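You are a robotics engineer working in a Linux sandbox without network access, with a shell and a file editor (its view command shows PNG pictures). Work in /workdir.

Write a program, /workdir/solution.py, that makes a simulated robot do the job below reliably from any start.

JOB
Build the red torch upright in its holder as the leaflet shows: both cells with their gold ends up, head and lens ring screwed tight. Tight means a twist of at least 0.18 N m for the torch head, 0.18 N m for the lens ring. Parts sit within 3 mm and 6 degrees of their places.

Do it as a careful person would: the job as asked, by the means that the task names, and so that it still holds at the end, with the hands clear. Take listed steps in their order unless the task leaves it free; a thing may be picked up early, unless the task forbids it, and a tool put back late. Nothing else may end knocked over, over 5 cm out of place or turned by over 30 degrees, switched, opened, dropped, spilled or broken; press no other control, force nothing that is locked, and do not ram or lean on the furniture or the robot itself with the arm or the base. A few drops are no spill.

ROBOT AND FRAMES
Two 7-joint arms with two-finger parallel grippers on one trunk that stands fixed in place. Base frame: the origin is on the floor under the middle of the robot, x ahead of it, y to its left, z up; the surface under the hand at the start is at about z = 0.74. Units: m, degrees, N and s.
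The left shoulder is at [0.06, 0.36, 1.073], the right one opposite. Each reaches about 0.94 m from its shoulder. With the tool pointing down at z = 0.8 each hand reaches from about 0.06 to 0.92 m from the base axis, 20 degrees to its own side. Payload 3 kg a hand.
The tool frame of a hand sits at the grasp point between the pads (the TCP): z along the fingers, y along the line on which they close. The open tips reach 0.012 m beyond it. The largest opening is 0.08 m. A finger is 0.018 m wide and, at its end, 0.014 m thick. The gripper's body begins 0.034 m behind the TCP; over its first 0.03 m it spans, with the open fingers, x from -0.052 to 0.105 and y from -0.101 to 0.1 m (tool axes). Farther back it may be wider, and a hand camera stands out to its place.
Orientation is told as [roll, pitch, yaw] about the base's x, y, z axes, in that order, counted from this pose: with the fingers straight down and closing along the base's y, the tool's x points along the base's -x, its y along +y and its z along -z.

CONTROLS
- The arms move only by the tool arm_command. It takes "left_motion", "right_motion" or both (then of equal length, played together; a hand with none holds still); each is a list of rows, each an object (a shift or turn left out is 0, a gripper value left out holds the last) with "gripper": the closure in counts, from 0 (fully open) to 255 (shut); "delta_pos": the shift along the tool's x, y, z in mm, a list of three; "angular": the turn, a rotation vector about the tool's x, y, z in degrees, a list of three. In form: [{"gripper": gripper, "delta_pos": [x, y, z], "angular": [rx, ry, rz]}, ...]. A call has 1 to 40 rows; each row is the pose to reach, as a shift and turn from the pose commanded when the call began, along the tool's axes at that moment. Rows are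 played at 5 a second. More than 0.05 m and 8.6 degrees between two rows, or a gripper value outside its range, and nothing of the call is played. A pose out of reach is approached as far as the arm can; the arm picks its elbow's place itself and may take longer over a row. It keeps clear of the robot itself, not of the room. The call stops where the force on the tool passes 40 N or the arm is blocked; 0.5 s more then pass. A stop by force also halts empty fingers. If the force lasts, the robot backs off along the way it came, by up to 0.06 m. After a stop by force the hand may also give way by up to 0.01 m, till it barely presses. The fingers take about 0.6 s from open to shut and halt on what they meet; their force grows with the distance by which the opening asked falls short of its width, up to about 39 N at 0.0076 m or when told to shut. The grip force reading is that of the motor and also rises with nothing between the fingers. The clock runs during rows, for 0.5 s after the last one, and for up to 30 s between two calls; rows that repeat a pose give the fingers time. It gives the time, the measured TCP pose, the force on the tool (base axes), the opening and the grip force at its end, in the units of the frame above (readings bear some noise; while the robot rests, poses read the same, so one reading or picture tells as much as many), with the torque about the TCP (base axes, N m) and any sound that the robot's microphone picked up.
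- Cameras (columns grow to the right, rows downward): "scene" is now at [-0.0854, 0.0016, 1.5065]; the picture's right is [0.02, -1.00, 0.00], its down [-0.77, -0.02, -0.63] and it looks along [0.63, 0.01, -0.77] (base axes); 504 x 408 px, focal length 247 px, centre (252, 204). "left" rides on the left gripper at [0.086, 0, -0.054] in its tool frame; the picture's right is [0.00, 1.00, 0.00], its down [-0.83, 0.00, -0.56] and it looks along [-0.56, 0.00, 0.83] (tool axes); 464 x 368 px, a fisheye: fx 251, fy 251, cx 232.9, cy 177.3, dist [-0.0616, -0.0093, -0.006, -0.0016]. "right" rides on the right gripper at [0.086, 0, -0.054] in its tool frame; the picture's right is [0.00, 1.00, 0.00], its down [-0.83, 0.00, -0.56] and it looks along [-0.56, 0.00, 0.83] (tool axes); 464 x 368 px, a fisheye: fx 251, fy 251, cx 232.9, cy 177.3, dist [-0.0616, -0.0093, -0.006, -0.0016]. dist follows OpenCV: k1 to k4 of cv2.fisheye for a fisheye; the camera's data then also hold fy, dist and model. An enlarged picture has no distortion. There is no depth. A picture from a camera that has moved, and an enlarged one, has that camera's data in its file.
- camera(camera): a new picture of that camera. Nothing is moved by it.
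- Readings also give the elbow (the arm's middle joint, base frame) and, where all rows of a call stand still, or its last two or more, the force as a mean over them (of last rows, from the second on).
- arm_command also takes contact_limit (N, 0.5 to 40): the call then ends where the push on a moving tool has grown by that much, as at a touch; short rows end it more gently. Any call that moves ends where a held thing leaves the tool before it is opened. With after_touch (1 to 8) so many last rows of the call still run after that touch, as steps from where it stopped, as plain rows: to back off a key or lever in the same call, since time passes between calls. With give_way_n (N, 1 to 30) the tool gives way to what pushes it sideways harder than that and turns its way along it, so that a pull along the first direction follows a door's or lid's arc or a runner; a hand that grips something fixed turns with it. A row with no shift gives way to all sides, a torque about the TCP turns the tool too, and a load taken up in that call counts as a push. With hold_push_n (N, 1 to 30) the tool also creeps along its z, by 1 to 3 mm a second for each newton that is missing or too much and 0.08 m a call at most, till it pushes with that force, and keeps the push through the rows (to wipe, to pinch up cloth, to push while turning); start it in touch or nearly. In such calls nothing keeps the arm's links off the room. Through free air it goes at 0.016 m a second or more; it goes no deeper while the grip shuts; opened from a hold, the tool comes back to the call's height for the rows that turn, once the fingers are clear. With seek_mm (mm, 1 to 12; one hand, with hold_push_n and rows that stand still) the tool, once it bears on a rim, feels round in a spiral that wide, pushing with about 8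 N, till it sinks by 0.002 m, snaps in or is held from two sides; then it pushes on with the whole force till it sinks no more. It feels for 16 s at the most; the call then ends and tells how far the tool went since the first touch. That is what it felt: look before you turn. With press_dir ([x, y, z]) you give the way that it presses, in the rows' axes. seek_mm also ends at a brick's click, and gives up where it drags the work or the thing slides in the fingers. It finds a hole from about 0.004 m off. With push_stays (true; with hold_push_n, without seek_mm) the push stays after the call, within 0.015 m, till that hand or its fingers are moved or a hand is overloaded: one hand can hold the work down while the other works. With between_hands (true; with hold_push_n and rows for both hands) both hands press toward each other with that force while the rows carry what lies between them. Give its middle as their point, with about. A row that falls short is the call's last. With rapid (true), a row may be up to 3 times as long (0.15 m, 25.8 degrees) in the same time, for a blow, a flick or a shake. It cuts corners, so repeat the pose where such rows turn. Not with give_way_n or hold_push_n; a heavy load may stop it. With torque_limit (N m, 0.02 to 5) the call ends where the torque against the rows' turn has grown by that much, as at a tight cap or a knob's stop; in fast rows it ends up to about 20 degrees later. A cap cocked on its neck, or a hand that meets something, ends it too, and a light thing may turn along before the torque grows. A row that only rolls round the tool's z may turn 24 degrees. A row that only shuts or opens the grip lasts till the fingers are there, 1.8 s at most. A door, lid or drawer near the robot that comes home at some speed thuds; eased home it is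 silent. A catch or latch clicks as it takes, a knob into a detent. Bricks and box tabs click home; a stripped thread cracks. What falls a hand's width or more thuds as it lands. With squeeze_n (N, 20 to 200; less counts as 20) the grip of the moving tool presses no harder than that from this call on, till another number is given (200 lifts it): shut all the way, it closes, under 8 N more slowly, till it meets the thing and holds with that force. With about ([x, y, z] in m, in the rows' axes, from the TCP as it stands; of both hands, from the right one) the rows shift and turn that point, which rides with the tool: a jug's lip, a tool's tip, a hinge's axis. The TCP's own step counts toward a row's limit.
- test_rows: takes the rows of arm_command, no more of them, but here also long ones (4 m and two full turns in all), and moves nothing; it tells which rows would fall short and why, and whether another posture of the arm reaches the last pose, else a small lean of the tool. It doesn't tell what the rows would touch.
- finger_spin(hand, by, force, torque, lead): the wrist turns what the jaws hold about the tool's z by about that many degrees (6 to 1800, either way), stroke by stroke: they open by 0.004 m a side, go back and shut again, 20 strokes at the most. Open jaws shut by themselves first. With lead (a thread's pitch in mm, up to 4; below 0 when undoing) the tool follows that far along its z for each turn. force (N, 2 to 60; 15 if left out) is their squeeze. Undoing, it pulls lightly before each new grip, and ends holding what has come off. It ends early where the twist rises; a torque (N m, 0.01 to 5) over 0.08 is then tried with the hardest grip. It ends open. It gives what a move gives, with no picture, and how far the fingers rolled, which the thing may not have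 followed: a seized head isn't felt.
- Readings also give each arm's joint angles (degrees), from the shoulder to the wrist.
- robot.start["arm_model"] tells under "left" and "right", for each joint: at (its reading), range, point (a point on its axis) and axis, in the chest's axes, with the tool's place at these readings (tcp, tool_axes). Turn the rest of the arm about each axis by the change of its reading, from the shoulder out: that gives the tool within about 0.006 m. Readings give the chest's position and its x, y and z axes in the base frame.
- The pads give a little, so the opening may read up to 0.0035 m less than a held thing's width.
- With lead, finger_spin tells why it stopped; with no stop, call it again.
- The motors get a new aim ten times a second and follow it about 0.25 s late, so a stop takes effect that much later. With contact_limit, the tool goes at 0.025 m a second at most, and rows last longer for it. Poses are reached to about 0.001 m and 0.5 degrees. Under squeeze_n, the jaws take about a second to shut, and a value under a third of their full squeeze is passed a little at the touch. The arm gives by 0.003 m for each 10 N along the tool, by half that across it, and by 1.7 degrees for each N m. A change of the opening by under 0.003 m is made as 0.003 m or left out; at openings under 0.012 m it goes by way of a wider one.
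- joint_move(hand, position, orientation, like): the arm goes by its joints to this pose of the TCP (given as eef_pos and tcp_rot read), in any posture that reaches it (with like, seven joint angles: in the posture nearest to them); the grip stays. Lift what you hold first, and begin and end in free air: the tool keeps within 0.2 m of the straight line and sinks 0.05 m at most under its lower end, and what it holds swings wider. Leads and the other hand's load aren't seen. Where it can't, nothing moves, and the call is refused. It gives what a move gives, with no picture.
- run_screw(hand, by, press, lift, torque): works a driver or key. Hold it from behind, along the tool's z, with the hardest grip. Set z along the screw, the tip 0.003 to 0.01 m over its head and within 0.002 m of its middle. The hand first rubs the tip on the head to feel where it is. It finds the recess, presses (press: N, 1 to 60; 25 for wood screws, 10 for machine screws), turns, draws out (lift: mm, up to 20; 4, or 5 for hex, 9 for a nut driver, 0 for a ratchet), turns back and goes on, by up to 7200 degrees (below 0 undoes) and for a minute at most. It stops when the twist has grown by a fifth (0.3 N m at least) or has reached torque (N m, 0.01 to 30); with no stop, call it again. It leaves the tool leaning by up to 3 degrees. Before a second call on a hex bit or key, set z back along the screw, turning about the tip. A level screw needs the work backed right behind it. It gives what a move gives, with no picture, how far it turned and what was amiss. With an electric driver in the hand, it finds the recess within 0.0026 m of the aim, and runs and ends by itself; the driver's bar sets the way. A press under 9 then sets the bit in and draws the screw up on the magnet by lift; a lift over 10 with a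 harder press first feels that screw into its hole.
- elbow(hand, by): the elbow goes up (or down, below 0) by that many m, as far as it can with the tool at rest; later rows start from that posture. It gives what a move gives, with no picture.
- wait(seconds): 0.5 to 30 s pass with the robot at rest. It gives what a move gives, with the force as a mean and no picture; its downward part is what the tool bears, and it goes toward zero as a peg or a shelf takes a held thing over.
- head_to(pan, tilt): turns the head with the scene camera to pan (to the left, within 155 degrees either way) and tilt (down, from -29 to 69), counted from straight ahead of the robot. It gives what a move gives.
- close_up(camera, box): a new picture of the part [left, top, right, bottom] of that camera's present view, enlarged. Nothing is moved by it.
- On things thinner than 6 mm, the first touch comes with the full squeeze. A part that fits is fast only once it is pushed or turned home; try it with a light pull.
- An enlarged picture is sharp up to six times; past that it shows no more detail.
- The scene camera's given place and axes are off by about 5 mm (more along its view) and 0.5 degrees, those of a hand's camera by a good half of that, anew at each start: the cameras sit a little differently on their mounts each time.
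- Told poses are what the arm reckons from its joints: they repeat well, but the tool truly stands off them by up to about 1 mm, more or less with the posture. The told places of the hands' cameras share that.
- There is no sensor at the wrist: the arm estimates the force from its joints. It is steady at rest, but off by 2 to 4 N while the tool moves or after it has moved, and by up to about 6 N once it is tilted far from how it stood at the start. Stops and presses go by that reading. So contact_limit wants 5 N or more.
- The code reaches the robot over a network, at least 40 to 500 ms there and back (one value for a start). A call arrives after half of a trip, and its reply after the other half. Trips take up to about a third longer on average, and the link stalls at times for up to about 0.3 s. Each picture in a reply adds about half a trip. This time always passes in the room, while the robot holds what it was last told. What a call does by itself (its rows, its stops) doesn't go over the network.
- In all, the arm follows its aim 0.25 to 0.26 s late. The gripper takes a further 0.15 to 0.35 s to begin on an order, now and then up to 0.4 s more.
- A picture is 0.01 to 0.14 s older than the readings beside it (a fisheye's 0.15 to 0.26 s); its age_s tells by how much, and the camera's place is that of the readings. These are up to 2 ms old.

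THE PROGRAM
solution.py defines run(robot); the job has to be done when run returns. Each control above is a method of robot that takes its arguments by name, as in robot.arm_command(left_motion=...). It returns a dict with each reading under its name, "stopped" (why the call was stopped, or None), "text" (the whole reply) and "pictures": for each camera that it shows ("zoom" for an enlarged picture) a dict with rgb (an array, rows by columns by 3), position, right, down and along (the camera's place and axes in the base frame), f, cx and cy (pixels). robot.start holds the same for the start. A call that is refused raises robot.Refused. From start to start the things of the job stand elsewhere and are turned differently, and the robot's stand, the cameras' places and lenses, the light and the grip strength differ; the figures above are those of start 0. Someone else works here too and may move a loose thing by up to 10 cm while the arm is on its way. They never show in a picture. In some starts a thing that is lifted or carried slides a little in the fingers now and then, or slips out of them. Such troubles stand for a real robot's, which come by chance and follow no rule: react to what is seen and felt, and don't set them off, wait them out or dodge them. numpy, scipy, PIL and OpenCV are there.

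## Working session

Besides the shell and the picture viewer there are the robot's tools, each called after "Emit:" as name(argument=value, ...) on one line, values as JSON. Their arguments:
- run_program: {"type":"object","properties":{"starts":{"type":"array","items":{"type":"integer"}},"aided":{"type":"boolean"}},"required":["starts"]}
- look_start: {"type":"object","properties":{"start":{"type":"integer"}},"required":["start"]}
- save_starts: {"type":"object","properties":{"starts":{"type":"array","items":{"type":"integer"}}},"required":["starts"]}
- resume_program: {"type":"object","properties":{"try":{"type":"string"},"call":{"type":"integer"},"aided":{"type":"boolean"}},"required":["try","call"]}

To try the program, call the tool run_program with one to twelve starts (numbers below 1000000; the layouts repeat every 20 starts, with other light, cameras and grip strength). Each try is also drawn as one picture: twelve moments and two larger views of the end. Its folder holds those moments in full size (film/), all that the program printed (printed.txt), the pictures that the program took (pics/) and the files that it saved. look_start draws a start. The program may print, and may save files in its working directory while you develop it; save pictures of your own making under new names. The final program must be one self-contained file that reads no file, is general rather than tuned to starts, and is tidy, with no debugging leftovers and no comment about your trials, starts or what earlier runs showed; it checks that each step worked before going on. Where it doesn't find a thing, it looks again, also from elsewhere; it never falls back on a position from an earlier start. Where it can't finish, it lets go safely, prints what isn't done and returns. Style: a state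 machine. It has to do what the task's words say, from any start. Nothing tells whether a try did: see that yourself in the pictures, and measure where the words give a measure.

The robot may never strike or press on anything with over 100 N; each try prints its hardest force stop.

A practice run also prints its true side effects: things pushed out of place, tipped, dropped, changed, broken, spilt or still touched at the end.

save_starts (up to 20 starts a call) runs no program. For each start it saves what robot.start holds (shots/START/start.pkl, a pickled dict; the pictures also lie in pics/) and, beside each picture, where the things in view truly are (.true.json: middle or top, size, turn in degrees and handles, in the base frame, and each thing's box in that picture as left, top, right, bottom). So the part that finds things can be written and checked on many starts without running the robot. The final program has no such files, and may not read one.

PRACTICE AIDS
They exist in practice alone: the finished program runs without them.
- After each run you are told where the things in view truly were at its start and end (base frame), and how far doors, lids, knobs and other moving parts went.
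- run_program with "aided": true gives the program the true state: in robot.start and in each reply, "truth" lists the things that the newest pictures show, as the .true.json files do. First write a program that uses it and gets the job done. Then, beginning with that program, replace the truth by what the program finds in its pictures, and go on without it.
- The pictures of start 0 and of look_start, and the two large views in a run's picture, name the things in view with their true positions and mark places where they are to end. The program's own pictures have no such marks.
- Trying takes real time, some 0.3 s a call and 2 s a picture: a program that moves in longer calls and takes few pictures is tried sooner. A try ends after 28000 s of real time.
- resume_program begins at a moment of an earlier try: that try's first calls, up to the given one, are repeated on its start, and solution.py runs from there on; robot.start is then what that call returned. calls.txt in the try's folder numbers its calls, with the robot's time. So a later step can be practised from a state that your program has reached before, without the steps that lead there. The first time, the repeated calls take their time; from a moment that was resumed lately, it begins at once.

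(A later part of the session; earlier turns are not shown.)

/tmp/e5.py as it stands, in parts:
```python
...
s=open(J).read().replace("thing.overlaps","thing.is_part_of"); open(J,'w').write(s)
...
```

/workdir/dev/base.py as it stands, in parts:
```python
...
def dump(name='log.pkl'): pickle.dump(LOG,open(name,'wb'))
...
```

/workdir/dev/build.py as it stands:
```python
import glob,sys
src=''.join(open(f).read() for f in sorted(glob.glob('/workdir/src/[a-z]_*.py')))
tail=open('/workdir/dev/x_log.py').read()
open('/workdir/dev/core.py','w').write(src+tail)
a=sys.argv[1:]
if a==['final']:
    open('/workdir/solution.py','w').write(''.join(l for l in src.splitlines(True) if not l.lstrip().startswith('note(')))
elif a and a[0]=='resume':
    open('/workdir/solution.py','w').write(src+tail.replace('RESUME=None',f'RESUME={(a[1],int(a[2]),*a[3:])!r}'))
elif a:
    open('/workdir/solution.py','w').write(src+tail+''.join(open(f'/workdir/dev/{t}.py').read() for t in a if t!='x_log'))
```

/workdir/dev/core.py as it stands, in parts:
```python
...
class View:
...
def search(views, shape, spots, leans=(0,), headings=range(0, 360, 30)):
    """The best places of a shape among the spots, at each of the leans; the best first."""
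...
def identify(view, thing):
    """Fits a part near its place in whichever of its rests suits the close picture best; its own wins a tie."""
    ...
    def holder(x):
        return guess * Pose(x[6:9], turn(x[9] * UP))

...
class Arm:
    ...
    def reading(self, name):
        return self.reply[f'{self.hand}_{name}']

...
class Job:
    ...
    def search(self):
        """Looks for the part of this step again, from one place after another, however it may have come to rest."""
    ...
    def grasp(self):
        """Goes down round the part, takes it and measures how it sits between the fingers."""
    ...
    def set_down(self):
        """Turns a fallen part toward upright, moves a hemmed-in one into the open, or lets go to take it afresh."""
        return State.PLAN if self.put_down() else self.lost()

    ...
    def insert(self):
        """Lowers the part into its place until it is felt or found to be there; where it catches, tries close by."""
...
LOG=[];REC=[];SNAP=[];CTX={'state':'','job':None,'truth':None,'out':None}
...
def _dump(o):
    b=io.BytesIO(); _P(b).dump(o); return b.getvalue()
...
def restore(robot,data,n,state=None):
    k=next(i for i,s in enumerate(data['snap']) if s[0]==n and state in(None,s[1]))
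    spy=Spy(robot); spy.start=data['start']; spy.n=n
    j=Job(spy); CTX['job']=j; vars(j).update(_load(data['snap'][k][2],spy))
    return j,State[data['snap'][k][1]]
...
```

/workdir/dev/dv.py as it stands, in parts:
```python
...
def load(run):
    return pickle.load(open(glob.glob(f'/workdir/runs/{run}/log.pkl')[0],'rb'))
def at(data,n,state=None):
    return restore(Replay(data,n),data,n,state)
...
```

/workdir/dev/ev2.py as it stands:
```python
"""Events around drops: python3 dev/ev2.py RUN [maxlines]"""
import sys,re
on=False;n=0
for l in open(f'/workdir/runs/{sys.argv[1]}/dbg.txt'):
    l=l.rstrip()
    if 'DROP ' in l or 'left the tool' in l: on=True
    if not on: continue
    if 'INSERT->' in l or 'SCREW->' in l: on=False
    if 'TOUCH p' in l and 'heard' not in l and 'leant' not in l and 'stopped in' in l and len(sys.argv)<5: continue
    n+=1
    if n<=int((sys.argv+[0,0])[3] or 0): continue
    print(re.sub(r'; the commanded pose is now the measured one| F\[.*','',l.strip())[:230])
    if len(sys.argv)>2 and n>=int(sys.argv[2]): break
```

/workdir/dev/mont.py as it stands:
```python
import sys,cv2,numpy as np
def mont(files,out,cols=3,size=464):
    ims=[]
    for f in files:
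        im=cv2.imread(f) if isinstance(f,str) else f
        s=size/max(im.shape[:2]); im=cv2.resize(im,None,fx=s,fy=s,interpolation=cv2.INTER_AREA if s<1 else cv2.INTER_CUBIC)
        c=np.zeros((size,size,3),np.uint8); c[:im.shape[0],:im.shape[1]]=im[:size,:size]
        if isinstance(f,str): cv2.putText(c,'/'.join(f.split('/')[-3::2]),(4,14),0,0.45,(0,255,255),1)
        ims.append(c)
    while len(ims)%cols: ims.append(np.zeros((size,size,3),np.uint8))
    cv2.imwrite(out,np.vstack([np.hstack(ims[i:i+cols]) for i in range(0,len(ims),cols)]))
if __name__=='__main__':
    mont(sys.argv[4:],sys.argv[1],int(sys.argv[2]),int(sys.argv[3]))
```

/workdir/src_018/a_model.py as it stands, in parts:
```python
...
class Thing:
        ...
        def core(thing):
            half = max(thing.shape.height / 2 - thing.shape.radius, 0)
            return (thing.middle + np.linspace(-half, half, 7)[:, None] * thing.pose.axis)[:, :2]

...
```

Emit:
run_program(starts=[0,1,2,3,4,5,6,8,9,10,11,13], aided=true)

```text
start 0: the program ran to its end; ended at 153 s after 78 calls; force stops 0; side effects: none; picture: runs/024_start0/film.png
truly, at the start (base frame, m): torch barrel middle [0.634, 0.269, 0.808], turned -122.0 degrees; round cell middle [0.476, -0.089, 0.765], turned -83.0 degrees; round cell middle [0.517, 0.31, 0.765], turned 32.0 degrees; lamp insert middle [0.56, 0.157, 0.75], turned 143.0 degrees; mirror cup middle [0.513, 0.041, 0.758], turned -2.0 degrees; torch head middle [0.569, -0.206, 0.765], turned -101.0 degrees; lens ring middle [0.563, -0.098, 0.749], turned -133.0 degrees; lantern globe middle [0.54, -0.325, 0.782], turned -90.0 degrees; leaflet middle [0.806, -0.037, 0.873], turned -99.0 degrees; diffuser middle [0.53, -0.43, 0.775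], turned -90.0 degrees; lantern hood middle [0.69, -0.36, 0.763], turned -90.0 degrees
truly, at the end (base frame, m): torch barrel middle [0.615, 0.034, 0.834], turned 150.0 degrees; round cell middle [0.476, -0.089, 0.765], turned -83.0 degrees; round cell middle [0.517, 0.31, 0.765], turned 32.0 degrees; lamp insert middle [0.56, 0.157, 0.75], turned 143.0 degrees; mirror cup middle [0.513, 0.041, 0.758], turned -2.0 degrees; torch head middle [0.569, -0.206, 0.765], turned -101.0 degrees; lens ring middle [0.563, -0.098, 0.749], turned -133.0 degrees; lantern globe middle [0.54, -0.325, 0.782], turned -90.0 degrees; diffuser middle [0.53, -0.43, 0.775], turned -90.0 degrees; lantern hood middle [0.69, -0.36, 0.763], turned -90.0 degrees; lantern base middle [0.63, -0.55, 0.815], turned -90.0 degrees; thumb nut middle [0.5, -0.52, 0.748], turned -90.0 degrees; thumb nut middle [0.5, -0.58, 0.748], turned -90.0 degrees; leaflet middle [0.899, -0.55, 0.873], turned -90.0 degrees; leaflet middle [0.806, -0.037, 0.873], turned -99.0 degrees
Not done: the barrel was not found. Left to do: barrel, cell, cell, lamp insert, head, mirror cup, lens ring

start 1: the program crashed; ended at 212 s after 122 calls; force stops 0; side effects: none; picture: runs/024_start1/film.png
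truly, at the start (base frame, m): torch barrel middle [0.499, -0.051, 0.808], turned -113.0 degrees; round cell middle [0.629, 0.114, 0.765], turned -12.0 degrees; round cell middle [0.695, -0.108, 0.765], turned 158.0 degrees; lamp insert middle [0.711, 0.133, 0.75], turned 90.0 degrees; mirror cup middle [0.682, 0.034, 0.758], turned -135.0 degrees; torch head middle [0.444, -0.223, 0.765], turned 7.0 degrees; lens ring middle [0.568, -0.128, 0.749], turned 21.0 degrees; lantern globe middle [0.54, -0.375, 0.782], turned -90.0 degrees; diffuser middle [0.53, -0.48, 0.775], turned -90.0 degrees; leaflet middle [0.9, 0.035, 0.873], turned -102.0 degrees; lantern hood middle [0.69, -0.41, 0.763], turned -90.0 degrees; thumb nut middle [0.5, -0.57, 0.748], turned -90.0 degrees; lantern base middle [0.63, -0.6, 0.815], turned -90.0 degrees; thumb nut middle [0.5, -0.63, 0.748], turned -90.0 degrees
truly, at the end (base frame, m): torch barrel middle [0.63, -0.02, 0.818], turned -90.0 degrees; round cell middle [0.63, -0.019, 0.853], turned 160.0 degrees; lamp insert middle [0.711, 0.133, 0.75], turned 90.0 degrees; mirror cup middle [0.49, 0.1, 0.758], turned -99.0 degrees; torch head middle [0.444, -0.223, 0.765], turned 7.0 degrees; lens ring middle [0.568, -0.128, 0.749], turned 21.0 degrees; leaflet middle [0.9, 0.035, 0.873], turned -102.0 degrees; lantern globe middle [0.54, -0.375, 0.782], turned -90.0 degrees; diffuser middle [0.53, -0.48, 0.775], turned -90.0 degrees; lantern hood middle [0.69, -0.41, 0.763], turned -90.0 degrees; lantern base middle [0.63, -0.6, 0.815], turned -90.0 degrees; thumb nut middle [0.5, -0.57, 0.748], turned -90.0 degrees
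Traceback (most recent call last):
  File "solution.py", line 1726, in run
    try: j.run(state)
         ~~~~~^^^^^^^
  File "solution.py", line 1100, in run
    state = getattr(self, state.name.lower())()
  File "solution.py", line 1704, in f
    nxt=old(self); a=self.arm; x=''
  File "solution.py", line 1499, in approach
    self.look_around(WORK_AREA[np.linalg.norm(WORK_AREA - part.middle, axis=1) < 0.2])
    ~~~~~~~~~~~~~~~~^^^^^^^^^^^^^^^^^^^^^^^^^^^^^^^^^^^^^^^^^^^^^^^^^^^^^^^^^^^^^^^^^^
  File "solution.py", line 1693, in take_stock
    before=list(self.loose); r=oldstock(self,*a,**k)
                               ~~~~~~~~^^^^^^^^^^^^^
  File "solution.py", line 1186, in look_around
    if not self.missing():
           ~~~~~~~~~~~~^^
  File "solution.py", line 1131, in missing
    shapes.remove(thing.shape)
    ~~~~~~~~~~~~~^^^^^^^^^^^^^
ValueError: list.remove(x): x not in list

start 2: the program ran to its end; ended at 235 s after 111 calls; force stops 1, the hardest at 40 N; side effects: none; picture: runs/024_start2/film.png
truly, at the start (base frame, m): torch barrel middle [0.408, 0.288, 0.808], turned 126.0 degrees; round cell middle [0.42, -0.046, 0.765], turned 15.0 degrees; round cell middle [0.584, 0.188, 0.765], turned -160.0 degrees; lamp insert middle [0.383, 0.041, 0.75], turned -66.0 degrees; mirror cup middle [0.487, 0.089, 0.758], turned -31.0 degrees; torch head middle [0.566, -0.14, 0.765], turned 84.0 degrees; lens ring middle [0.57, -0.055, 0.749], turned 35.0 degrees; lantern globe middle [0.44, -0.325, 0.782], turned -90.0 degrees; lantern hood middle [0.59, -0.36, 0.763], turned -90.0 degrees; diffuser middle [0.43, -0.43, 0.775], turned -90.0 degrees; leaflet middle [0.801, 0.058, 0.873], turned -105.0 degrees
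truly, at the end (base frame, m): torch barrel middle [0.541, 0.023, 0.834], turned 90.0 degrees; round cell middle [0.42, -0.046, 0.765], turned 15.0 degrees; round cell middle [0.584, 0.188, 0.765], turned -160.0 degrees; lamp insert middle [0.383, 0.041, 0.75], turned -66.0 degrees; mirror cup middle [0.487, 0.089, 0.758], turned -31.0 degrees; torch head middle [0.566, -0.14, 0.765], turned 84.0 degrees; lens ring middle [0.57, -0.055, 0.749], turned 35.0 degrees; lantern hood middle [0.59, -0.36, 0.763], turned -90.0 degrees; lantern globe middle [0.44, -0.325, 0.782], turned -90.0 degrees; diffuser middle [0.43, -0.43, 0.775], turned -90.0 degrees; lantern base middle [0.53, -0.55, 0.815], turned -90.0 degrees; leaflet middle [0.799, -0.55, 0.873], turned -90.0 degrees; thumb nut middle [0.4, -0.52, 0.748], turned -90.0 degrees; leaflet middle [0.801, 0.058, 0.873], turned -105.0 degrees
Not done: the barrel was not found. Left to do: barrel, cell, cell, lamp insert, head, mirror cup, lens ring

start 3: the program ran to its end; ended at 586 s after 230 calls; force stops 0; side effects: none; picture: runs/024_start3/film.png
truly, at the start (base frame, m): torch barrel middle [0.456, 0.117, 0.808], turned 114.0 degrees; round cell middle [0.512, 0.058, 0.765], turned -5.0 degrees; round cell middle [0.708, 0.075, 0.765], turned -151.0 degrees; lamp insert middle [0.588, -0.15, 0.75], turned -111.0 degrees; mirror cup middle [0.747, -0.248, 0.758], turned -161.0 degrees; torch head middle [0.727, -0.115, 0.765], turned -168.0 degrees; lens ring middle [0.481, -0.25, 0.749], turned -114.0 degrees; lantern globe middle [0.54, -0.375, 0.782], turned -90.0 degrees; diffuser middle [0.53, -0.48, 0.775], turned -90.0 degrees; lantern hood middle [0.69, -0.41,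 0.763], turned -90.0 degrees; thumb nut middle [0.5, -0.57, 0.748], turned -90.0 degrees; leaflet middle [0.932, -0.034, 0.873], turned -92.0 degrees; thumb nut middle [0.5, -0.63, 0.748], turned -90.0 degrees; lantern base middle [0.63, -0.6, 0.815], turned -90.0 degrees
truly, at the end (base frame, m): torch barrel middle [0.631, -0.02, 0.818], turned 90.0 degrees; round cell middle [0.63, -0.02, 0.853], turned 40.0 degrees; lamp insert middle [0.631, -0.02, 0.889], turned -119.0 degrees; mirror cup middle [0.631, -0.02, 0.917], turned -164.0 degrees; torch head middle [0.631, -0.02, 0.901], turned 174.0 degrees; lens ring middle [0.631, -0.02, 0.929], turned -29.0 degrees; lantern globe middle [0.54, -0.375, 0.782], turned -90.0 degrees; diffuser middle [0.53, -0.48, 0.775], turned -90.0 degrees; lantern hood middle [0.69, -0.41, 0.763], turned -90.0 degrees; lantern base middle [0.63, -0.6, 0.815], turned -90.0 degrees; thumb nut middle [0.5, -0.57, 0.748], turned -90.0 degrees; thumb nut middle [0.5, -0.63, 0.748], turned -90.0 degrees
The torch is built.

start 4: the program ran to its end; ended at 489 s after 178 calls; force stops 0; side effects: none; picture: runs/024_start4/film.png
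truly, at the start (base frame, m): torch barrel middle [0.692, -0.141, 0.808], turned -75.0 degrees; round cell middle [0.67, 0.195, 0.765], turned 37.0 degrees; round cell middle [0.657, 0.013, 0.765], turned 148.0 degrees; lamp insert middle [0.463, -0.025, 0.75], turned -6.0 degrees; mirror cup middle [0.666, -0.269, 0.758], turned 162.0 degrees; torch head middle [0.545, -0.229, 0.765], turned -31.0 degrees; lens ring middle [0.391, -0.148, 0.749], turned -156.0 degrees; lantern globe middle [0.49, -0.425, 0.782], turned -90.0 degrees; diffuser middle [0.48, -0.53, 0.775], turned -90.0 degrees; lantern hood middle [0.64, -0.46, 0.763], turned -90.0 degrees; thumb nut middle [0.45, -0.62, 0.748], turned -90.0 degrees; leaflet middle [0.874, -0.08, 0.873], turned -91.0 degrees
truly, at the end (base frame, m): torch barrel middle [0.58, -0.07, 0.818], turned -90.0 degrees; mirror cup middle [0.58, -0.069, 0.917], turned 169.0 degrees; torch head middle [0.58, -0.07, 0.901], turned -41.0 degrees; lens ring middle [0.58, -0.07, 0.929], turned -160.0 degrees; lantern globe middle [0.49, -0.425, 0.782], turned -90.0 degrees; lantern hood middle [0.64, -0.46, 0.763], turned -90.0 degrees; diffuser middle [0.48, -0.53, 0.775], turned -90.0 degrees; lantern base middle [0.58, -0.65, 0.815], turned -90.0 degrees
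The torch is built.

start 5: the program ran to its end; ended at 149 s after 78 calls; force stops 0; side effects: none; picture: runs/024_start5/film.png
truly, at the start (base frame, m): torch barrel middle [0.621, 0.164, 0.808], turned -156.0 degrees; round cell middle [0.642, 0.084, 0.765], turned -39.0 degrees; round cell middle [0.471, 0.039, 0.765], turned 96.0 degrees; lamp insert middle [0.465, 0.179, 0.75], turned -6.0 degrees; mirror cup middle [0.557, -0.089, 0.758], turned 125.0 degrees; torch head middle [0.734, -0.285, 0.765], turned 162.0 degrees; lens ring middle [0.504, -0.207, 0.749], turned 109.0 degrees; lantern globe middle [0.49, -0.375, 0.782], turned -90.0 degrees; lantern hood middle [0.64, -0.41, 0.763], turned -90.0 degrees; diffuser middle [0.48, -0.48, 0.775], turned -90.0 degrees; leaflet middle [0.829, 0.019, 0.873], turned -84.0 degrees; thumb nut middle [0.45, -0.57, 0.748], turned -90.0 degrees; lantern base middle [0.58, -0.6, 0.815], turned -90.0 degrees
truly, at the end (base frame, m): torch barrel middle [0.59, -0.024, 0.833], turned -149.0 degrees; round cell middle [0.642, 0.084, 0.765], turned -39.0 degrees; round cell middle [0.471, 0.039, 0.765], turned 96.0 degrees; lamp insert middle [0.465, 0.179, 0.75], turned -6.0 degrees; mirror cup middle [0.557, -0.089, 0.758], turned 125.0 degrees; torch head middle [0.734, -0.285, 0.765], turned 162.0 degrees; lens ring middle [0.504, -0.207, 0.749], turned 109.0 degrees; lantern globe middle [0.49, -0.375, 0.782], turned -90.0 degrees; lantern hood middle [0.64, -0.41, 0.763], turned -90.0 degrees; diffuser middle [0.48, -0.48, 0.775], turned -90.0 degrees; lantern base middle [0.58, -0.6, 0.815], turned -90.0 degrees; thumb nut middle [0.45, -0.57, 0.748], turned -90.0 degrees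; leaflet middle [0.849, -0.6, 0.873], turned -90.0 degrees
Not done: the barrel was not found. Left to do: barrel, cell, cell, lamp insert, head, mirror cup, lens ring

start 6: the program ran to its end; ended at 254 s after 145 calls; force stops 0; side effects: none; picture: runs/024_start6/film.png
truly, at the start (base frame, m): torch barrel middle [0.62, 0.134, 0.808], turned -80.0 degrees; round cell middle [0.557, 0.221, 0.765], turned -167.0 degrees; round cell middle [0.797, 0.295, 0.765], turned 27.0 degrees; lamp insert middle [0.799, -0.074, 0.75], turned -67.0 degrees; mirror cup middle [0.716, 0.177, 0.758], turned -13.0 degrees; torch head middle [0.601, -0.123, 0.765], turned -147.0 degrees; lens ring middle [0.66, -0.217, 0.749], turned -164.0 degrees; lantern globe middle [0.64, -0.325, 0.782], turned -90.0 degrees; diffuser middle [0.63, -0.43, 0.775], turned -90.0 degrees
truly, at the end (base frame, m): torch barrel middle [0.73, 0.03, 0.818], turned -90.0 degrees; round cell middle [0.847, 0.092, 0.753], turned 110.0 degrees; lamp insert middle [0.799, -0.074, 0.75], turned -67.0 degrees; mirror cup middle [0.716, 0.177, 0.758], turned -13.0 degrees; torch head middle [0.601, -0.123, 0.765], turned -147.0 degrees; lens ring middle [0.66, -0.217, 0.749], turned -164.0 degrees; lantern globe middle [0.64, -0.325, 0.782], turned -90.0 degrees; diffuser middle [0.63, -0.43, 0.775], turned -90.0 degrees; thumb nut middle [0.6, -0.52, 0.748], turned -90.0 degrees; lantern hood middle [0.79, -0.36, 0.763], turned -90.0 degrees; lantern base middle [0.73, -0.55, 0.815], turned -90.0 degrees; thumb nut middle [0.6, -0.58, 0.748], turned -90.0 degrees
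Not done: there is no room to take the cell. Left to do: cell, lamp insert, head, mirror cup, lens ring

start 8: the program crashed; ended at 272 s after 122 calls; force stops 0; side effects: none; picture: runs/024_start8/film.png
truly, at the start (base frame, m): torch barrel middle [0.513, 0.028, 0.808], turned 66.0 degrees; round cell middle [0.702, 0.096, 0.765], turned 33.0 degrees; round cell middle [0.688, 0.185, 0.765], turned 131.0 degrees; lamp insert middle [0.627, 0.051, 0.75], turned 59.0 degrees; mirror cup middle [0.715, -0.131, 0.758], turned 177.0 degrees; torch head middle [0.568, -0.045, 0.765], turned 92.0 degrees; lens ring middle [0.684, -0.321, 0.749], turned -175.0 degrees; lantern globe middle [0.59, -0.425, 0.782], turned -90.0 degrees; diffuser middle [0.58, -0.53, 0.775], turned -90.0 degrees; lantern hood middle [0.74, -0.46, 0.763], turned -90.0 degrees; thumb nut middle [0.55, -0.62, 0.748], turned -90.0 degrees
truly, at the end (base frame, m): torch barrel middle [0.68, -0.07, 0.818], turned 90.0 degrees; round cell middle [0.68, -0.07, 0.853], turned 26.0 degrees; lamp insert middle [0.627, 0.051, 0.75], turned 59.0 degrees; mirror cup middle [0.715, -0.131, 0.758], turned 177.0 degrees; torch head middle [0.568, -0.045, 0.765], turned 92.0 degrees; lens ring middle [0.684, -0.321, 0.749], turned -175.0 degrees; lantern globe middle [0.59, -0.425, 0.782], turned -90.0 degrees; diffuser middle [0.58, -0.53, 0.775], turned -90.0 degrees; lantern hood middle [0.74, -0.46, 0.763], turned -90.0 degrees; leaflet middle [0.976, -0.151, 0.873], turned -84.0 degrees; thumb nut middle [0.55, -0.62, 0.748], turned -90.0 degrees; lantern base middle [0.68, -0.65, 0.815], turned -90.0 degrees
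Traceback (most recent call last):
  File "solution.py", line 1726, in run
    try: j.run(state)
         ~~~~~^^^^^^^
  File "solution.py", line 1100, in run
    state = getattr(self, state.name.lower())()
  File "solution.py", line 1704, in f
    nxt=old(self); a=self.arm; x=''
  File "solution.py", line 1499, in approach
    self.look_around(WORK_AREA[np.linalg.norm(WORK_AREA - part.middle, axis=1) < 0.2])
    ~~~~~~~~~~~~~~~~^^^^^^^^^^^^^^^^^^^^^^^^^^^^^^^^^^^^^^^^^^^^^^^^^^^^^^^^^^^^^^^^^^
  File "solution.py", line 1693, in take_stock
    before=list(self.loose); r=oldstock(self,*a,**k)
                               ~~~~~~~~^^^^^^^^^^^^^
  File "solution.py", line 1186, in look_around
    if not self.missing():
           ~~~~~~~~~~~~^^
  File "solution.py", line 1131, in missing
    shapes.remove(thing.shape)
    ~~~~~~~~~~~~~^^^^^^^^^^^^^
ValueError: list.remove(x): x not in list

start 9: the program ran to its end; ended at 880 s after 400 calls; force stops 0; side effects: none; picture: runs/024_start9/film.png
truly, at the start (base frame, m): torch barrel middle [0.469, -0.119, 0.808], turned -177.0 degrees; round cell middle [0.443, -0.063, 0.765], turned 25.0 degrees; round cell middle [0.558, 0.013, 0.765], turned -31.0 degrees; lamp insert middle [0.682, 0.033, 0.75], turned 158.0 degrees; mirror cup middle [0.586, -0.232, 0.758], turned -169.0 degrees; torch head middle [0.6, 0.097, 0.765], turned -175.0 degrees; lens ring middle [0.56, -0.319, 0.749], turned -117.0 degrees; lantern globe middle [0.49, -0.425, 0.782], turned -90.0 degrees; diffuser middle [0.48, -0.53, 0.775], turned -90.0 degrees; lantern hood middle [0.64, -0.46, 0.763], turned -90.0 degrees; leaflet middle [0.842, -0.021, 0.873], turned -89.0 degrees; thumb nut middle [0.45, -0.62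, 0.748], turned -90.0 degrees; lantern base middle [0.58, -0.65, 0.815], turned -90.0 degrees; thumb nut middle [0.45, -0.68, 0.748], turned -90.0 degrees
truly, at the end (base frame, m): torch barrel middle [0.58, -0.07, 0.818], turned -152.0 degrees; mirror cup middle [0.581, -0.07, 0.917], turned -168.0 degrees; torch head middle [0.58, -0.07, 0.901], turned 173.0 degrees; lens ring middle [0.58, -0.07, 0.929], turned -116.0 degrees; lantern globe middle [0.49, -0.425, 0.782], turned -90.0 degrees; lantern hood middle [0.64, -0.46, 0.763], turned -90.0 degrees; diffuser middle [0.48, -0.53, 0.775], turned -90.0 degrees; lantern base middle [0.58, -0.65, 0.815], turned -90.0 degrees
The torch is built.

start 10: the program ran to its end; ended at 580 s after 244 calls; force stops 0; side effects: none; picture: runs/024_start10/film.png
truly, at the start (base frame, m): torch barrel middle [0.47, -0.124, 0.808], turned -110.0 degrees; round cell middle [0.749, -0.155, 0.765], turned 172.0 degrees; round cell middle [0.516, 0.174, 0.765], turned 142.0 degrees; lamp insert middle [0.636, 0.109, 0.75], turned 77.0 degrees; mirror cup middle [0.573, -0.165, 0.758], turned -99.0 degrees; torch head middle [0.478, -0.025, 0.765], turned 151.0 degrees; lens ring middle [0.515, -0.277, 0.749], turned -15.0 degrees; lantern globe middle [0.54, -0.425, 0.782], turned -90.0 degrees; lantern hood middle [0.69, -0.46, 0.763], turned -90.0 degrees; diffuser middle [0.53, -0.53, 0.775], turned -90.0 degrees; thumb nut middle [0.5, -0.62, 0.748], turned -90.0 degrees; lantern base middle [0.63, -0.65, 0.815], turned -90.0 degrees
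truly, at the end (base frame, m): torch barrel middle [0.63, -0.07, 0.818], turned -90.0 degrees; mirror cup middle [0.631, -0.07, 0.917], turned -104.0 degrees; torch head middle [0.63, -0.07, 0.901], turned 130.0 degrees; lens ring middle [0.63, -0.07, 0.929], turned -36.0 degrees; lantern globe middle [0.54, -0.425, 0.782], turned -90.0 degrees; diffuser middle [0.53, -0.53, 0.775], turned -90.0 degrees; lantern hood middle [0.69, -0.46, 0.763], turned -90.0 degrees; lantern base middle [0.63, -0.65, 0.815], turned -90.0 degrees; thumb nut middle [0.5, -0.62, 0.748], turned -90.0 degrees
The torch is built.

start 11: the program ran to its end; ended at 593 s after 230 calls; force stops 0; side effects: none; picture: runs/024_start11/film.png
truly, at the start (base frame, m): torch barrel middle [0.54, -0.127, 0.808], turned -72.0 degrees; round cell middle [0.608, -0.184, 0.765], turned -115.0 degrees; round cell middle [0.665, -0.163, 0.765], turned -66.0 degrees; lamp insert middle [0.693, 0.061, 0.75], turned 98.0 degrees; mirror cup middle [0.767, 0.003, 0.758], turned 82.0 degrees; torch head middle [0.761, -0.324, 0.765], turned -121.0 degrees; lens ring middle [0.632, -0.328, 0.749], turned 44.0 degrees; lantern globe middle [0.59, -0.425, 0.782], turned -90.0 degrees; diffuser middle [0.58, -0.53, 0.775], turned -90.0 degrees; thumb nut middle [0.55, -0.62, 0.748], turned -90.0 degrees; lantern hood middle [0.74, -0.46, 0.763], turned -90.0 degrees; leaflet middle [0.973, -0.033, 0.873], turned -106.0 degrees; thumb nut middle [0.55, -0.68, 0.748], turned -90.0 degrees
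truly, at the end (base frame, m): torch barrel middle [0.68, -0.07, 0.818], turned -88.0 degrees; lamp insert middle [0.68, -0.071, 0.889], turned 93.0 degrees; mirror cup middle [0.681, -0.07, 0.917], turned 108.0 degrees; torch head middle [0.68, -0.07, 0.901], turned -168.0 degrees; lens ring middle [0.68, -0.07, 0.929], turned 43.0 degrees; lantern globe middle [0.59, -0.425, 0.782], turned -90.0 degrees; diffuser middle [0.58, -0.53, 0.775], turned -90.0 degrees; lantern hood middle [0.74, -0.46, 0.763], turned -90.0 degrees; thumb nut middle [0.55, -0.62, 0.748], turned -90.0 degrees; lantern base middle [0.68, -0.65, 0.815], turned -90.0 degrees
The torch is built.

start 13: the program ran to its end; ended at 430 s after 239 calls; force stops 0; side effects: none; picture: runs/024_start13/film.png
truly, at the start (base frame, m): torch barrel middle [0.793, 0.07, 0.808], turned 69.0 degrees; round cell middle [0.697, -0.196, 0.765], turned 2.0 degrees; round cell middle [0.669, 0.222, 0.765], turned -22.0 degrees; lamp insert middle [0.726, 0.285, 0.75], turned 171.0 degrees; mirror cup middle [0.681, 0.095, 0.758], turned -176.0 degrees; torch head middle [0.84, -0.1, 0.765], turned -21.0 degrees; lens ring middle [0.615, -0.092, 0.749], turned 19.0 degrees; lantern globe middle [0.64, -0.375, 0.782], turned -90.0 degrees; diffuser middle [0.63, -0.48, 0.775], turned -90.0 degrees
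truly, at the end (base frame, m): torch barrel middle [0.73, -0.02, 0.818], turned 90.0 degrees; lamp insert middle [0.73, -0.02, 0.889], turned 167.0 degrees; mirror cup middle [0.681, 0.095, 0.758], turned -176.0 degrees; torch head middle [0.756, -0.093, 0.769], turned -160.0 degrees; lens ring middle [0.607, -0.104, 0.749], turned 19.0 degrees; lantern globe middle [0.64, -0.375, 0.782], turned -90.0 degrees; diffuser middle [0.63, -0.48, 0.775], turned -90.0 degrees; lantern hood middle [0.79, -0.41, 0.763], turned -90.0 degrees; thumb nut middle [0.6, -0.57, 0.748], turned -90.0 degrees; lantern base middle [0.73, -0.6, 0.815], turned -90.0 degrees; thumb nut middle [0.6, -0.63, 0.748], turned -90.0 degrees
Not done: the head was not found. Left to do: head, mirror cup, lens ring
```

```bash
cd /workdir && python3 dev/ev3.py 024 | cut -c1-420; for s in 0 2 1 6 13; do echo == $s; python3 dev/ev2.py 024_start$s | tail -n 12 | cut -c1-190; done
```

```text
start0 |DROP barr CHECK->SEARCH@51 found[]/6GIVEUP
start1 set mirr0 |DROP cell CHECK->SEARCH@79 found[cell170]/3
start2 |DROP barr CHECK->SEARCH@56 found[barr96]/5 A>S@82(barr 0.32 7.2 101) found[]/8GIVEUP
start3 |DROP cell CHECK->SEARCH@83 found[cell88]/1 set cell1 |DROP mirr |DROP lens found[lens180]/1 set lens91 set lens35 |DROP lens CHECK->SCREW@220
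start4 |DROP cell |DROP lamp |DROP lens found[lens0]/1 |DROP lens CHECK->SCREW@168
start5 |DROP barr CHECK->SEARCH@52 found[]/5GIVEUP
start6 |DROP barr |SLIP@76 cell found[cell89]/1 set cell90 !leant@99 !leant@100 !leant@101 !leant@103 !leant@104 set cell1 A>P@110(cell 1.00 15.3 89) set cell7 |DROP cell CHECK->SEARCH@136 found[cell88]/1 (cell clear 2) A>P@144(cell 0.90 1.9 89) PLAN->GIVE_UP@144
start8 |SLIP@62 cell found[cell0]/1 |DROP cell CHECK->SEARCH@81 found[cell169]/2
start9 |DROP cell CHECK->SEARCH@71 found[cell173]/2 INSERT->SET_DOWN@109 slide@109[ 2.6 0.2 -0.4][-4. -0.2 -0.3] set cell0 INSERT->SET_DOWN@146 set cell0 INSERT->SET_DOWN@183 set cell2 (cell clear 2) A>S@207(cell 0.27 38.5 90) found[cell90]/1 set cell90 set cell8 |DROP cell CHECK->SEARCH@251 found[head0,cell90]/2 set cell89 set cell8 |SLIP@305 lamp found[lamp0]/1 |DROP lens found[lens0]/1 |DROP lens CHECK->SCREW@390
start10 nudge1@54 |DROP cell A>moved@93 |DROP head CHECK->SCREW@124 |DROP mirr |DROP lens found[lens180]/1 set lens91 |SLIP@186 lens found[lens180]/1 set lens94 A>S@208(lens 0.44 20.4 90) found[lens90]/1 set lens53
start11 set mirr2 |DROP lamp |DROP head CHECK->SEARCH@125 found[head81]/1 set head82 set head2 |DROP mirr |DROP lens found[lens0]/1
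start13 |DROP cell CHECK->SEARCH@68 found[cell89]/1 |SLIP@82 cell found[cell90]/1 set cell8 set cell89 set cell9 |SLIP@151 cell found[cell89]/1 set cell18 |SLIP@210 head found[lens0]/8GIVEUP
== 0
DROP barrel OVER [-0. -1. -2.]
51 91s CHECK->SEARCH  share 0.11 off [5.  0.5 6.6] tilt [0.3 0.5]
77 148s SEARCH->GIVE_UP  <barrel [0.616 0.093 0.761] 90 0.39> <barrel [0.665 0.14  0.758] 90 0.15> <barrel [ 0.607 -0.095  0.757] 87 0.29> <barrel [ 0.614 -0.038  0.762] 93 0.42> <barrel [ 0
truth [('barrel', [0.615, 0.034, 0.834], 15)]
78 152s GIVE_UP->END
== 2
DROP barrel OVER [-3. -0. -7.]
56 100s CHECK->SEARCH  share 0.13 off [ 1.   1.3 -0.9] tilt [0.4 1.4]
stock - [] + ['barrel [ 0.547 -0.033  0.763]']
78 141s SEARCH->PLAN  <barrel [ 0.594 -0.178  0.76 ] 84 0.20> <barrel [0.541 0.091 0.76 ] 98 0.33> <barrel [ 0.535 -0.037  0.764] 92 0.46> <barrel [ 0.568 -0.093  0.759] 94 0.20> <barrel [ 0
truth [('barrel', [0.54, 0.025, 0.833], 10)]
78 141s PLAN->APPROACH barrel left at [ 0.541  -0.0113  0.7685] yaw -74 tilt 0 clear 8 spare 152
[79 159s arm_command] stopped in row 12 (left hand): the force on the tool passed its limit at 40 N (the readings are from after the stop) p[0.5436, 0.0366, 0.869]
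82 160s APPROACH->SEARCH  share 0.32 moved 7.2 lean 101
110 218s SEARCH->GIVE_UP  <barrel [0.557 0.009 0.808] 180 0.24> <barrel [0.549 0.09  0.759] 90 0.28> <barrel [0.557 0.088 0.755] 99 0.39> <barrel [ 0.535 -0.042  0.761] 87 0.40> <barrel [ 0.
truth [('barrel', [0.541, 0.023, 0.834], 11)]
111 235s GIVE_UP->END
== 1
DROP cell OVER [  1.   1. -11.]
79 131s CHECK->SEARCH  share 0.83 off [ 0.4 -0.  -1.1] tilt [-0.4 -0.7]
stock - [] + ['cell [0.602 0.01  0.765]']
101 165s SEARCH->PLAN  <cell [ 0.67  -0.369  0.765] 170 0.28> <cell [ 0.602 -0.049  0.765] 171 0.50> <cell [0.602 0.01  0.765] 170 0.55>
truth [('d cell', [0.631, -0.02, 0.803], 0), ('d cell', [0.695, -0.108, 0.765], 0)]
102 176s PLAN->APPROACH cell right at [ 0.6946 -0.1079  0.783 ] yaw -18 tilt 0 clear 24 spare 94
106 180s APPROACH->GRASP  share 0.96 moved 1.1 lean 0
110 187s GRASP->CARRY gap 0.0261 held [ 0.3 -0.1 43.1] ax [-0.3 -0. ] share 0.97
115 198s INSERT->CHECK  slide [-0.1 -0.  -0.1] [0.2 0.1 0. ] 0.92 z 116.4
== 6
126 217s APPROACH->GRASP  share 0.95 moved 0.5 lean 0
130 224s GRASP->CARRY gap 0.0254 held [ 0.5  0.2 42.9] ax [-0.1 -0. ] share 0.90
DROP cell OVER [ 0.  0. -4.]
[133 232s arm_command] heard: thud p[0.7291, 0.0286, 0.9497]
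136 234s CHECK->SEARCH  share 0.82 off [ 0.3 -0.  -0.7] tilt [-0.3  0.3]
stock - [] + ['cell [0.847 0.09  0.753]']
140 238s SEARCH->PLAN  <cell [0.847 0.09  0.753] 88 1.00>
truth [('d cell', [0.731, 0.03, 0.803], 0), ('d cell', [0.847, 0.092, 0.753], 90)]
140 238s PLAN->APPROACH cell left at [0.8467 0.0913 0.7604] yaw -51 tilt -25 clear 2 spare 0
144 246s APPROACH->PLAN  share 0.90 moved 1.9 lean 89
144 246s PLAN->GIVE_UP
145 254s GIVE_UP->END
== 13
164 305s GRASP->SET_DOWN gap 0.0252 held [-40.1   0.6   3.6] ax [57.3 -0.5] share 0.57
168 316s SET_DOWN->PLAN  to [0.614 0.461 0.784] yaw -81 tilt 72 lean 18
168 316s PLAN->APPROACH cell left at [0.6158 0.4516 0.783 ] yaw -31 tilt 0 clear 30 spare 212
172 320s APPROACH->GRASP  share 0.94 moved 1.5 lean 0
176 327s GRASP->CARRY gap 0.0255 held [ 0.4  0.1 42.7] ax [-0.2  0. ] share 0.82
181 340s INSERT->CHECK  slide [-0.5 -0.3  0.1] [0.3 0.3 0. ] 0.99 z 116.9
[210 386s arm_command] stopped in row 6 (right hand): the held thing left the tool p[0.8407, -0.1, 0.8833]
211 387s CARRY->SEARCH
stock - ['lens ring [ 0.615 -0.093  0.749]'] + ['lens ring [ 0.606 -0.107  0.749]']
238 422s SEARCH->GIVE_UP  <head [ 0.756 -0.094  0.766] 180 0.36> <head [ 0.755 -0.093  0.766] 180 0.26> <lens ring [ 0.606 -0.107  0.749] 0 0.64> <head [ 0.757 -0.093  0.766] 180 0.37> <head
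truth [('h head', [0.756, -0.093, 0.769], 171)]
239 430s GIVE_UP->END
```

```bash
cd /workdir && grep -h -A3 "OVER" runs/024*/dbg.txt | grep -v "^--" | grep -E "OVER|CHECK->" | cut -c1-120; cat dev/t_slip.py | head -30
```

```text
DROP barrel OVER [-0. -1. -2.]
51 91s CHECK->SEARCH  share 0.11 off [5.  0.5 6.6] tilt [0.3 0.5]
DROP cell OVER [  1.   1. -11.]
79 131s CHECK->SEARCH  share 0.83 off [ 0.4 -0.  -1.1] tilt [-0.4 -0.7]
DROP cell OVER [-0. -1. -5.]
89 152s CHECK->PLAN  share 0.75 off [ 0.7 -0.  -0.7] tilt [-0.3  0. ]
DROP head OVER [ -0.   0. -18.]
124 211s CHECK->SCREW  share 0.80 off [ 0.7 -0.5  3.1] tilt [0.  0.3]
132 296s CHECK->PLAN  share 0.91 off [-0.8  0.2 -1.1] tilt [ 0.8 -0.4]
DROP mirror cup OVER [-3. -0. -8.]
148 322s CHECK->PLAN  share 0.96 off [-0.8 -0.3  0.4] tilt [ 0.1 -0. ]
DROP lamp insert OVER [-1.  1. -4.]
111 204s CHECK->PLAN  share 0.97 off [-0.2 -0.6 -0.1] tilt [0.3 0.2]
DROP head OVER [-2.  2. -1.]
125 229s CHECK->SEARCH  share 0.05 off [-2.9  0.3 -0.9] tilt [ 0.1 -1.1]
DROP mirror cup OVER [  2.  -1. -16.]
195 445s CHECK->PLAN  share 0.80 off [-0.2  0.7 -0.1] tilt [-0.  -0.1]
DROP cell OVER [  2.  -0. -20.]
68 111s CHECK->SEARCH  share 0.86 off [ 0.   0.2 -0.6] tilt [-0.7 -0. ]
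DROP barrel OVER [-3. -0. -7.]
56 100s CHECK->SEARCH  share 0.13 off [ 1.   1.3 -0.9] tilt [0.4 1.4]
DROP cell OVER [ -2.  -1. -16.]
83 141s CHECK->SEARCH  share 0.85 off [ 0.1 -0.1 -0.9] tilt [-0.5 -0.1]
DROP mirror cup OVER [ -2.  -1. -15.]
163 374s CHECK->PLAN  share 0.96 off [-0.7 -0.3  0.1] tilt [0.1 0.1]
DROP lens ring OVER [  0.  -3. -12.]
220 482s CHECK->SCREW  share 0.90 off [ 0.2 -0.   3.2] tilt [-1.1 -0.7]
DROP cell OVER [-1. -2. -4.]
84 148s CHECK->PLAN  share 0.76 off [-0.2 -0.3 -1. ] tilt [-0.2  0.3]
DROP lamp insert OVER [-1. -1. -3.]
98 169s CHECK->PLAN  share 0.95 off [-0.3  0.1 -0.2] tilt [ 0.3 -0.2]
DROP lens ring OVER [ -1.  -1. -15.]
168 400s CHECK->SCREW  share 0.84 off [ 0.  -0.4  3. ] tilt [-1.7  0.3]
176 483s CHECK->FINISH  share 0.78 off [-0.4 -0.  -1.2] tilt [0.2 0.3]
DROP barrel OVER [  1.   1. -11.]
52 91s CHECK->SEARCH  share 0.12 off [ 2.4 -0.4 -2.6] tilt [-0.2  0.2]
DROP barrel OVER [  1.  -0. -18.]
51 84s CHECK->PLAN  share 0.75 off [ 0.5  0.1 -0.3] tilt [-0.6  0.5]
DROP cell OVER [ 0.  0. -4.]
136 234s CHECK->SEARCH  share 0.82 off [ 0.3 -0.  -0.7] tilt [-0.3  0.3]
DROP cell OVER [ 0.  1. -7.]
81 173s CHECK->SEARCH  share 0.82 off [ 0.4 -0.2 -0.8] tilt [-0.3  0.3]
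DROP cell OVER [ -2.   0. -15.]
71 131s CHECK->SEARCH  share 0.52 off [ 0.5  0.1 -0.3] tilt [-0.6 -0.3]
DROP cell OVER [-1. -2. -2.]
251 442s CHECK->SEARCH  share 0.79 off [-0.1 -0.4 -1. ] tilt [-0.4  0. ]
DROP lens ring OVER [ -1.   2. -18.]
390 775s CHECK->SCREW  share 0.96 off [ 0.4 -0.2  3.2] tilt [-0.3  0.8]
import sys; sys.path.insert(0,'/workdir/dev')
from dv import *
import os
for f in sorted(sum((glob.glob(f'runs/{p}*/log.pkl') for p in sys.argv[1:]),[])):
    txt=open(f.replace('log.pkl','dbg.txt')).read()
    if 'left the tool' not in txt: continue
    d=pickle.load(open(f,'rb')); rec=d['rec']
    for i,(n,name,kw,r) in enumerate(rec):
        if 'left the tool' not in (r.get('stopped') or ''): continue
        h='left' if 'left_motion' in kw else 'right'
        prev=next(x for x in rec[i-1::-1] if h+'_eef_pos' in x[3])[3]
        p0,p1=np.array(prev[h+'_eef_pos']),np.array(r[h+'_eef_pos'])
        tp=min(rec[i-1][3].get('truth') or [dict(name='?',centre=p0)],key=lambda t:np.linalg.norm(t['centre']-p0))
        after=[t for x in rec[i:i+5] for t in x[3].get('truth') or [] if t['name']==tp['name'] and not any(np.allclose(t['centre'],u['centre'],atol=.002) and u is not tp for u in rec[i-1][3].get('truth') or [])]
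        a=after[-1] if after else None
        print(f.split('/')[1],n,tp['name'][-6:],f"lean0 {tp.get('tilt',0):.0f} up {(p1-p0)[2]*1e3:.0f} side {np.linalg.norm((p1-p0)[:2])*1e3:.0f}",'thud'*('thud' in r['text']),a and f"-> moved {np.linalg.norm((a['centre']-p0)[:2])*1e3:.0f} z {a['centre'][2]:.3f} lean {a['tilt']:.0f}")
```

```bash
cd /workdir && cat > /tmp/t7.py <<'E'
import sys; sys.path.insert(0,'/workdir/dev')
from dv import *
out=[];lifts=0
for f in sorted(glob.glob('runs/02[0-4]_*/log.pkl')+glob.glob('runs/01[6-9]_*/log.pkl')):
    txt=open(f.replace('log.pkl','dbg.txt')).read()
    if 'left the tool' not in txt: continue
    d=pickle.load(open(f,'rb')); rec=d['rec']
    H=next(l['holder'][0] for l in d['log'] if l.get('holder') is not None)
    for i,(n,name,kw,r) in enumerate(rec):
        if 'left the tool' not in (r.get('stopped') or ''): continue
        st=[s[1] for s in d['snap'] if s[0]<n][-1]
        h='left' if 'left_motion' in kw else 'right'
        if st in('CARRY','INSERT'): out.append((round(np.linalg.norm((r[h+'_eef_pos']-H)[:2])*100),st[0]))
print(len(out),sorted(out))
E
python3 /tmp/t7.py; grep -B3 -A1 leant runs/024_start6/dbg.txt | cut -c1-260 | head -12
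```

```text
29 [(7, 'C'), (9, 'C'), (10, 'C'), (11, 'C'), (13, 'C'), (14, 'C'), (14, 'C'), (14, 'C'), (15, 'C'), (15, 'C'), (15, 'C'), (16, 'C'), (16, 'C'), (16, 'C'), (16, 'C'), (17, 'C'), (18, 'C'), (18, 'C'), (21, 'C'), (21, 'C'), (25, 'C'), (25, 'C'), (25, 'C'), (26, 'C'), (27, 'C'), (28, 'C'), (33, 'C'), (37, 'C'), (48, 'C')]
93 156s SET_DOWN->PLAN  to [0.648 0.34  0.756] yaw 90 tilt -4 lean 90
93 156s PLAN->APPROACH cell left at [0.6491 0.3718 0.7571] yaw -91 tilt -25 clear 102 spare 160
98 168s APPROACH->GRASP  share 0.97 moved 5.0 lean 89
   [99 173s arm_command] the left forearm leant on something, up to 27 N p[0.6429, 0.3701, 0.7596] F[0.2, 1.2, 1.5]
   [100 174s arm_command] the left forearm leant on something, up to 28 N p[0.6422, 0.3699, 0.7588] F[-0.2, 1.0, 1.0]
   [101 175s wait] the left forearm leant on something, up to 25 N p[0.6422, 0.3699, 0.7588] F[-0.3, 1.0, 1.1]
102 175s GRASP->SET_DOWN gap 0.0254 held [-34.5   0.6  23.6] ax [51.  -0.6] share 0.90
   [103 177s arm_command] the left forearm leant on something, up to 25 N | stopped in row 2 (left hand): the arm was blocked; the commanded pose is now the measured one p[0.6424, 0.3691, 0.7597] F[0.5, 1.8, -0.7]
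   [104 180s arm_command] the left forearm leant on something, up to 6 N | stopped in row 11 (left hand): TOUCH p[0.6467, 0.3821, 0.7809] F[-1.2, 1.1, -1.6]
106 182s SET_DOWN->PLAN  to [0.648 0.383 0.782] yaw -87 tilt 62 lean 1
```

```bash
cd /workdir && cat > dev/x_elbow.py <<'E'

def run(robot):
    j,state=restore(robot,pickle.load(open('/workdir/runs/024_start6/log.pkl','rb')),98)
    a=j.arm; CTX['out']=sys.stdout
    def p(t): print(t,a.reading('elbow'),a.reading('joint angles'),a.reading('eef_pos'),a.reply['time'])
    p('start')
    a.reply=robot.elbow(hand='left',by=0.1); p('up'); print(a.reply['text'][-400:])
    j.grasp(); p('grasped')
    j.set_down(); p('set')
E
python3 dev/build.py x_elbow
```

```text
(no output)
```

Emit:
resume_program(try="024_start6", call=98, aided=true)

```text
start 6: the program ran to its end; ended at 184 s after 9 calls; force stops 0; side effects: none; picture: runs/025_start6/film.png
truly, at the start (base frame, m): torch barrel middle [0.62, 0.134, 0.808], turned -80.0 degrees; round cell middle [0.557, 0.221, 0.765], turned -167.0 degrees; round cell middle [0.797, 0.295, 0.765], turned 27.0 degrees; lamp insert middle [0.799, -0.074, 0.75], turned -67.0 degrees; mirror cup middle [0.716, 0.177, 0.758], turned -13.0 degrees; torch head middle [0.601, -0.123, 0.765], turned -147.0 degrees; lens ring middle [0.66, -0.217, 0.749], turned -164.0 degrees; lantern globe middle [0.64, -0.325, 0.782], turned -90.0 degrees; diffuser middle [0.63, -0.43, 0.775], turned -90.0 degrees
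truly, at the end (base frame, m): torch barrel middle [0.73, 0.03, 0.818], turned -90.0 degrees; round cell middle [0.73, 0.03, 0.803], turned -172.0 degrees; round cell middle [0.646, 0.387, 0.765], turned 87.0 degrees; lamp insert middle [0.799, -0.074, 0.75], turned -67.0 degrees; mirror cup middle [0.716, 0.177, 0.758], turned -13.0 degrees; torch head middle [0.601, -0.123, 0.765], turned -147.0 degrees; lens ring middle [0.66, -0.217, 0.749], turned -164.0 degrees; lantern globe middle [0.64, -0.325, 0.782], turned -90.0 degrees; diffuser middle [0.63, -0.43, 0.775], turned -90.0 degrees; thumb nut middle [0.6, -0.52, 0.748], turned -90.0 degrees; lantern hood middle [0.79, -0.36, 0.763], turned -90.0 degrees; lantern base middle [0.73, -0.55, 0.815], turned -90.0 degrees; thumb nut middle [0.6, -0.58, 0.748], turned -90.0 degrees
start [0.268, 0.5301, 1.2581] [-52.3, 44.6, 47.0, 115.8, -10.7, 37.6, -95.4] [0.6481, 0.3722, 0.819] 167.6
up [0.2891, 0.4278, 1.2959] [-22.3, 32.8, 16.9, 115.0, 25.2, 40.2, -119.1] [0.6481, 0.372, 0.8188] 169.5
802]
right_tcp_rot: [0.1, -0.1, -0.1]
right_ft_force: [0.9, 0.2, -0.7]
right_ft_torque: [0.11, 0.26, 0.03]
right_finger_gap: 0.08
right_grasp_force: 0.2
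right_joint angles: [23.5, -1.5, -21.2, 118.8, -0.5, 62.5, 2.7]
right_elbow: [0.1349, -0.36, 1.3908]
chest position: [0.0001, -0.0002, 1.073]
chest axes: [[1.0, -0.0001, 0.0], [0.0001, 1.0, 0.0001], [0.0, -0.0001, 1.0]]
head pan, tilt: [9.9, 50.0]
102 175s GRASP->SET_DOWN gap 0.0254 held [-36.5   0.4  23.4] ax [51.2 -0.3] share 0.95
grasped [0.314, 0.4359, 1.264] [-21.9, 40.1, 16.8, 113.8, 24.8, 34.1, -121.1] [0.6431, 0.3721, 0.7586] 175.4
106 184s SET_DOWN->PLAN  to [0.648 0.384 0.784] yaw -87 tilt 62 lean 1
set [0.3009, 0.242, 1.2592] [33.0, 41.5, -22.7, 106.1, -48.6, 66.7, -41.2] [0.6464, 0.3846, 0.8434] 184.3
```

```bash
cd /workdir && cat > dev/t_ident.py <<'E'
"""Collects the inputs of identify() from logged runs into dev/ident.pkl"""
import sys; sys.path.insert(0,'/workdir/dev')
from dv import *
cv2.setNumThreads(1)
core._say=lambda *a:None
old=core.identify; out=[]
def spy(view,thing):
    j=core.CTX['job']; l=core.LOG[-1]
    out.append(dict(run=run,n=j.robot.n,state=core.CTX['state'],l=l,thing=core._dump(thing),truth=core.CTX['truth'],holder=j.holder.at))
    return old(view,thing)
core.identify=spy
for f in sorted(sum((glob.glob(f'runs/{p}*/log.pkl') for p in sys.argv[2:]),[])):
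    run=f.split('/')[1]; d=load(run)
    for n,st,_ in d['snap']:
        if st=='SEARCH':
            j,s=at(d,n,st)
            try: j.search()
            except (Diverged,KeyError) as e: print(run,n,str(e)[:60])
    core.LOG.clear(); core.REC.clear()
pickle.dump(out,open(sys.argv[1],'wb')); print(len(out))
E
python3 dev/build.py; export OMP_NUM_THREADS=1 OPENBLAS_NUM_THREADS=1; (timeout 570 python3 dev/t_ident.py dev/ident1.pkl 024 &  timeout 570 python3 dev/t_ident.py dev/ident2.pkl 022; wait) 2>&1 | tail
```

```text
33
58
```

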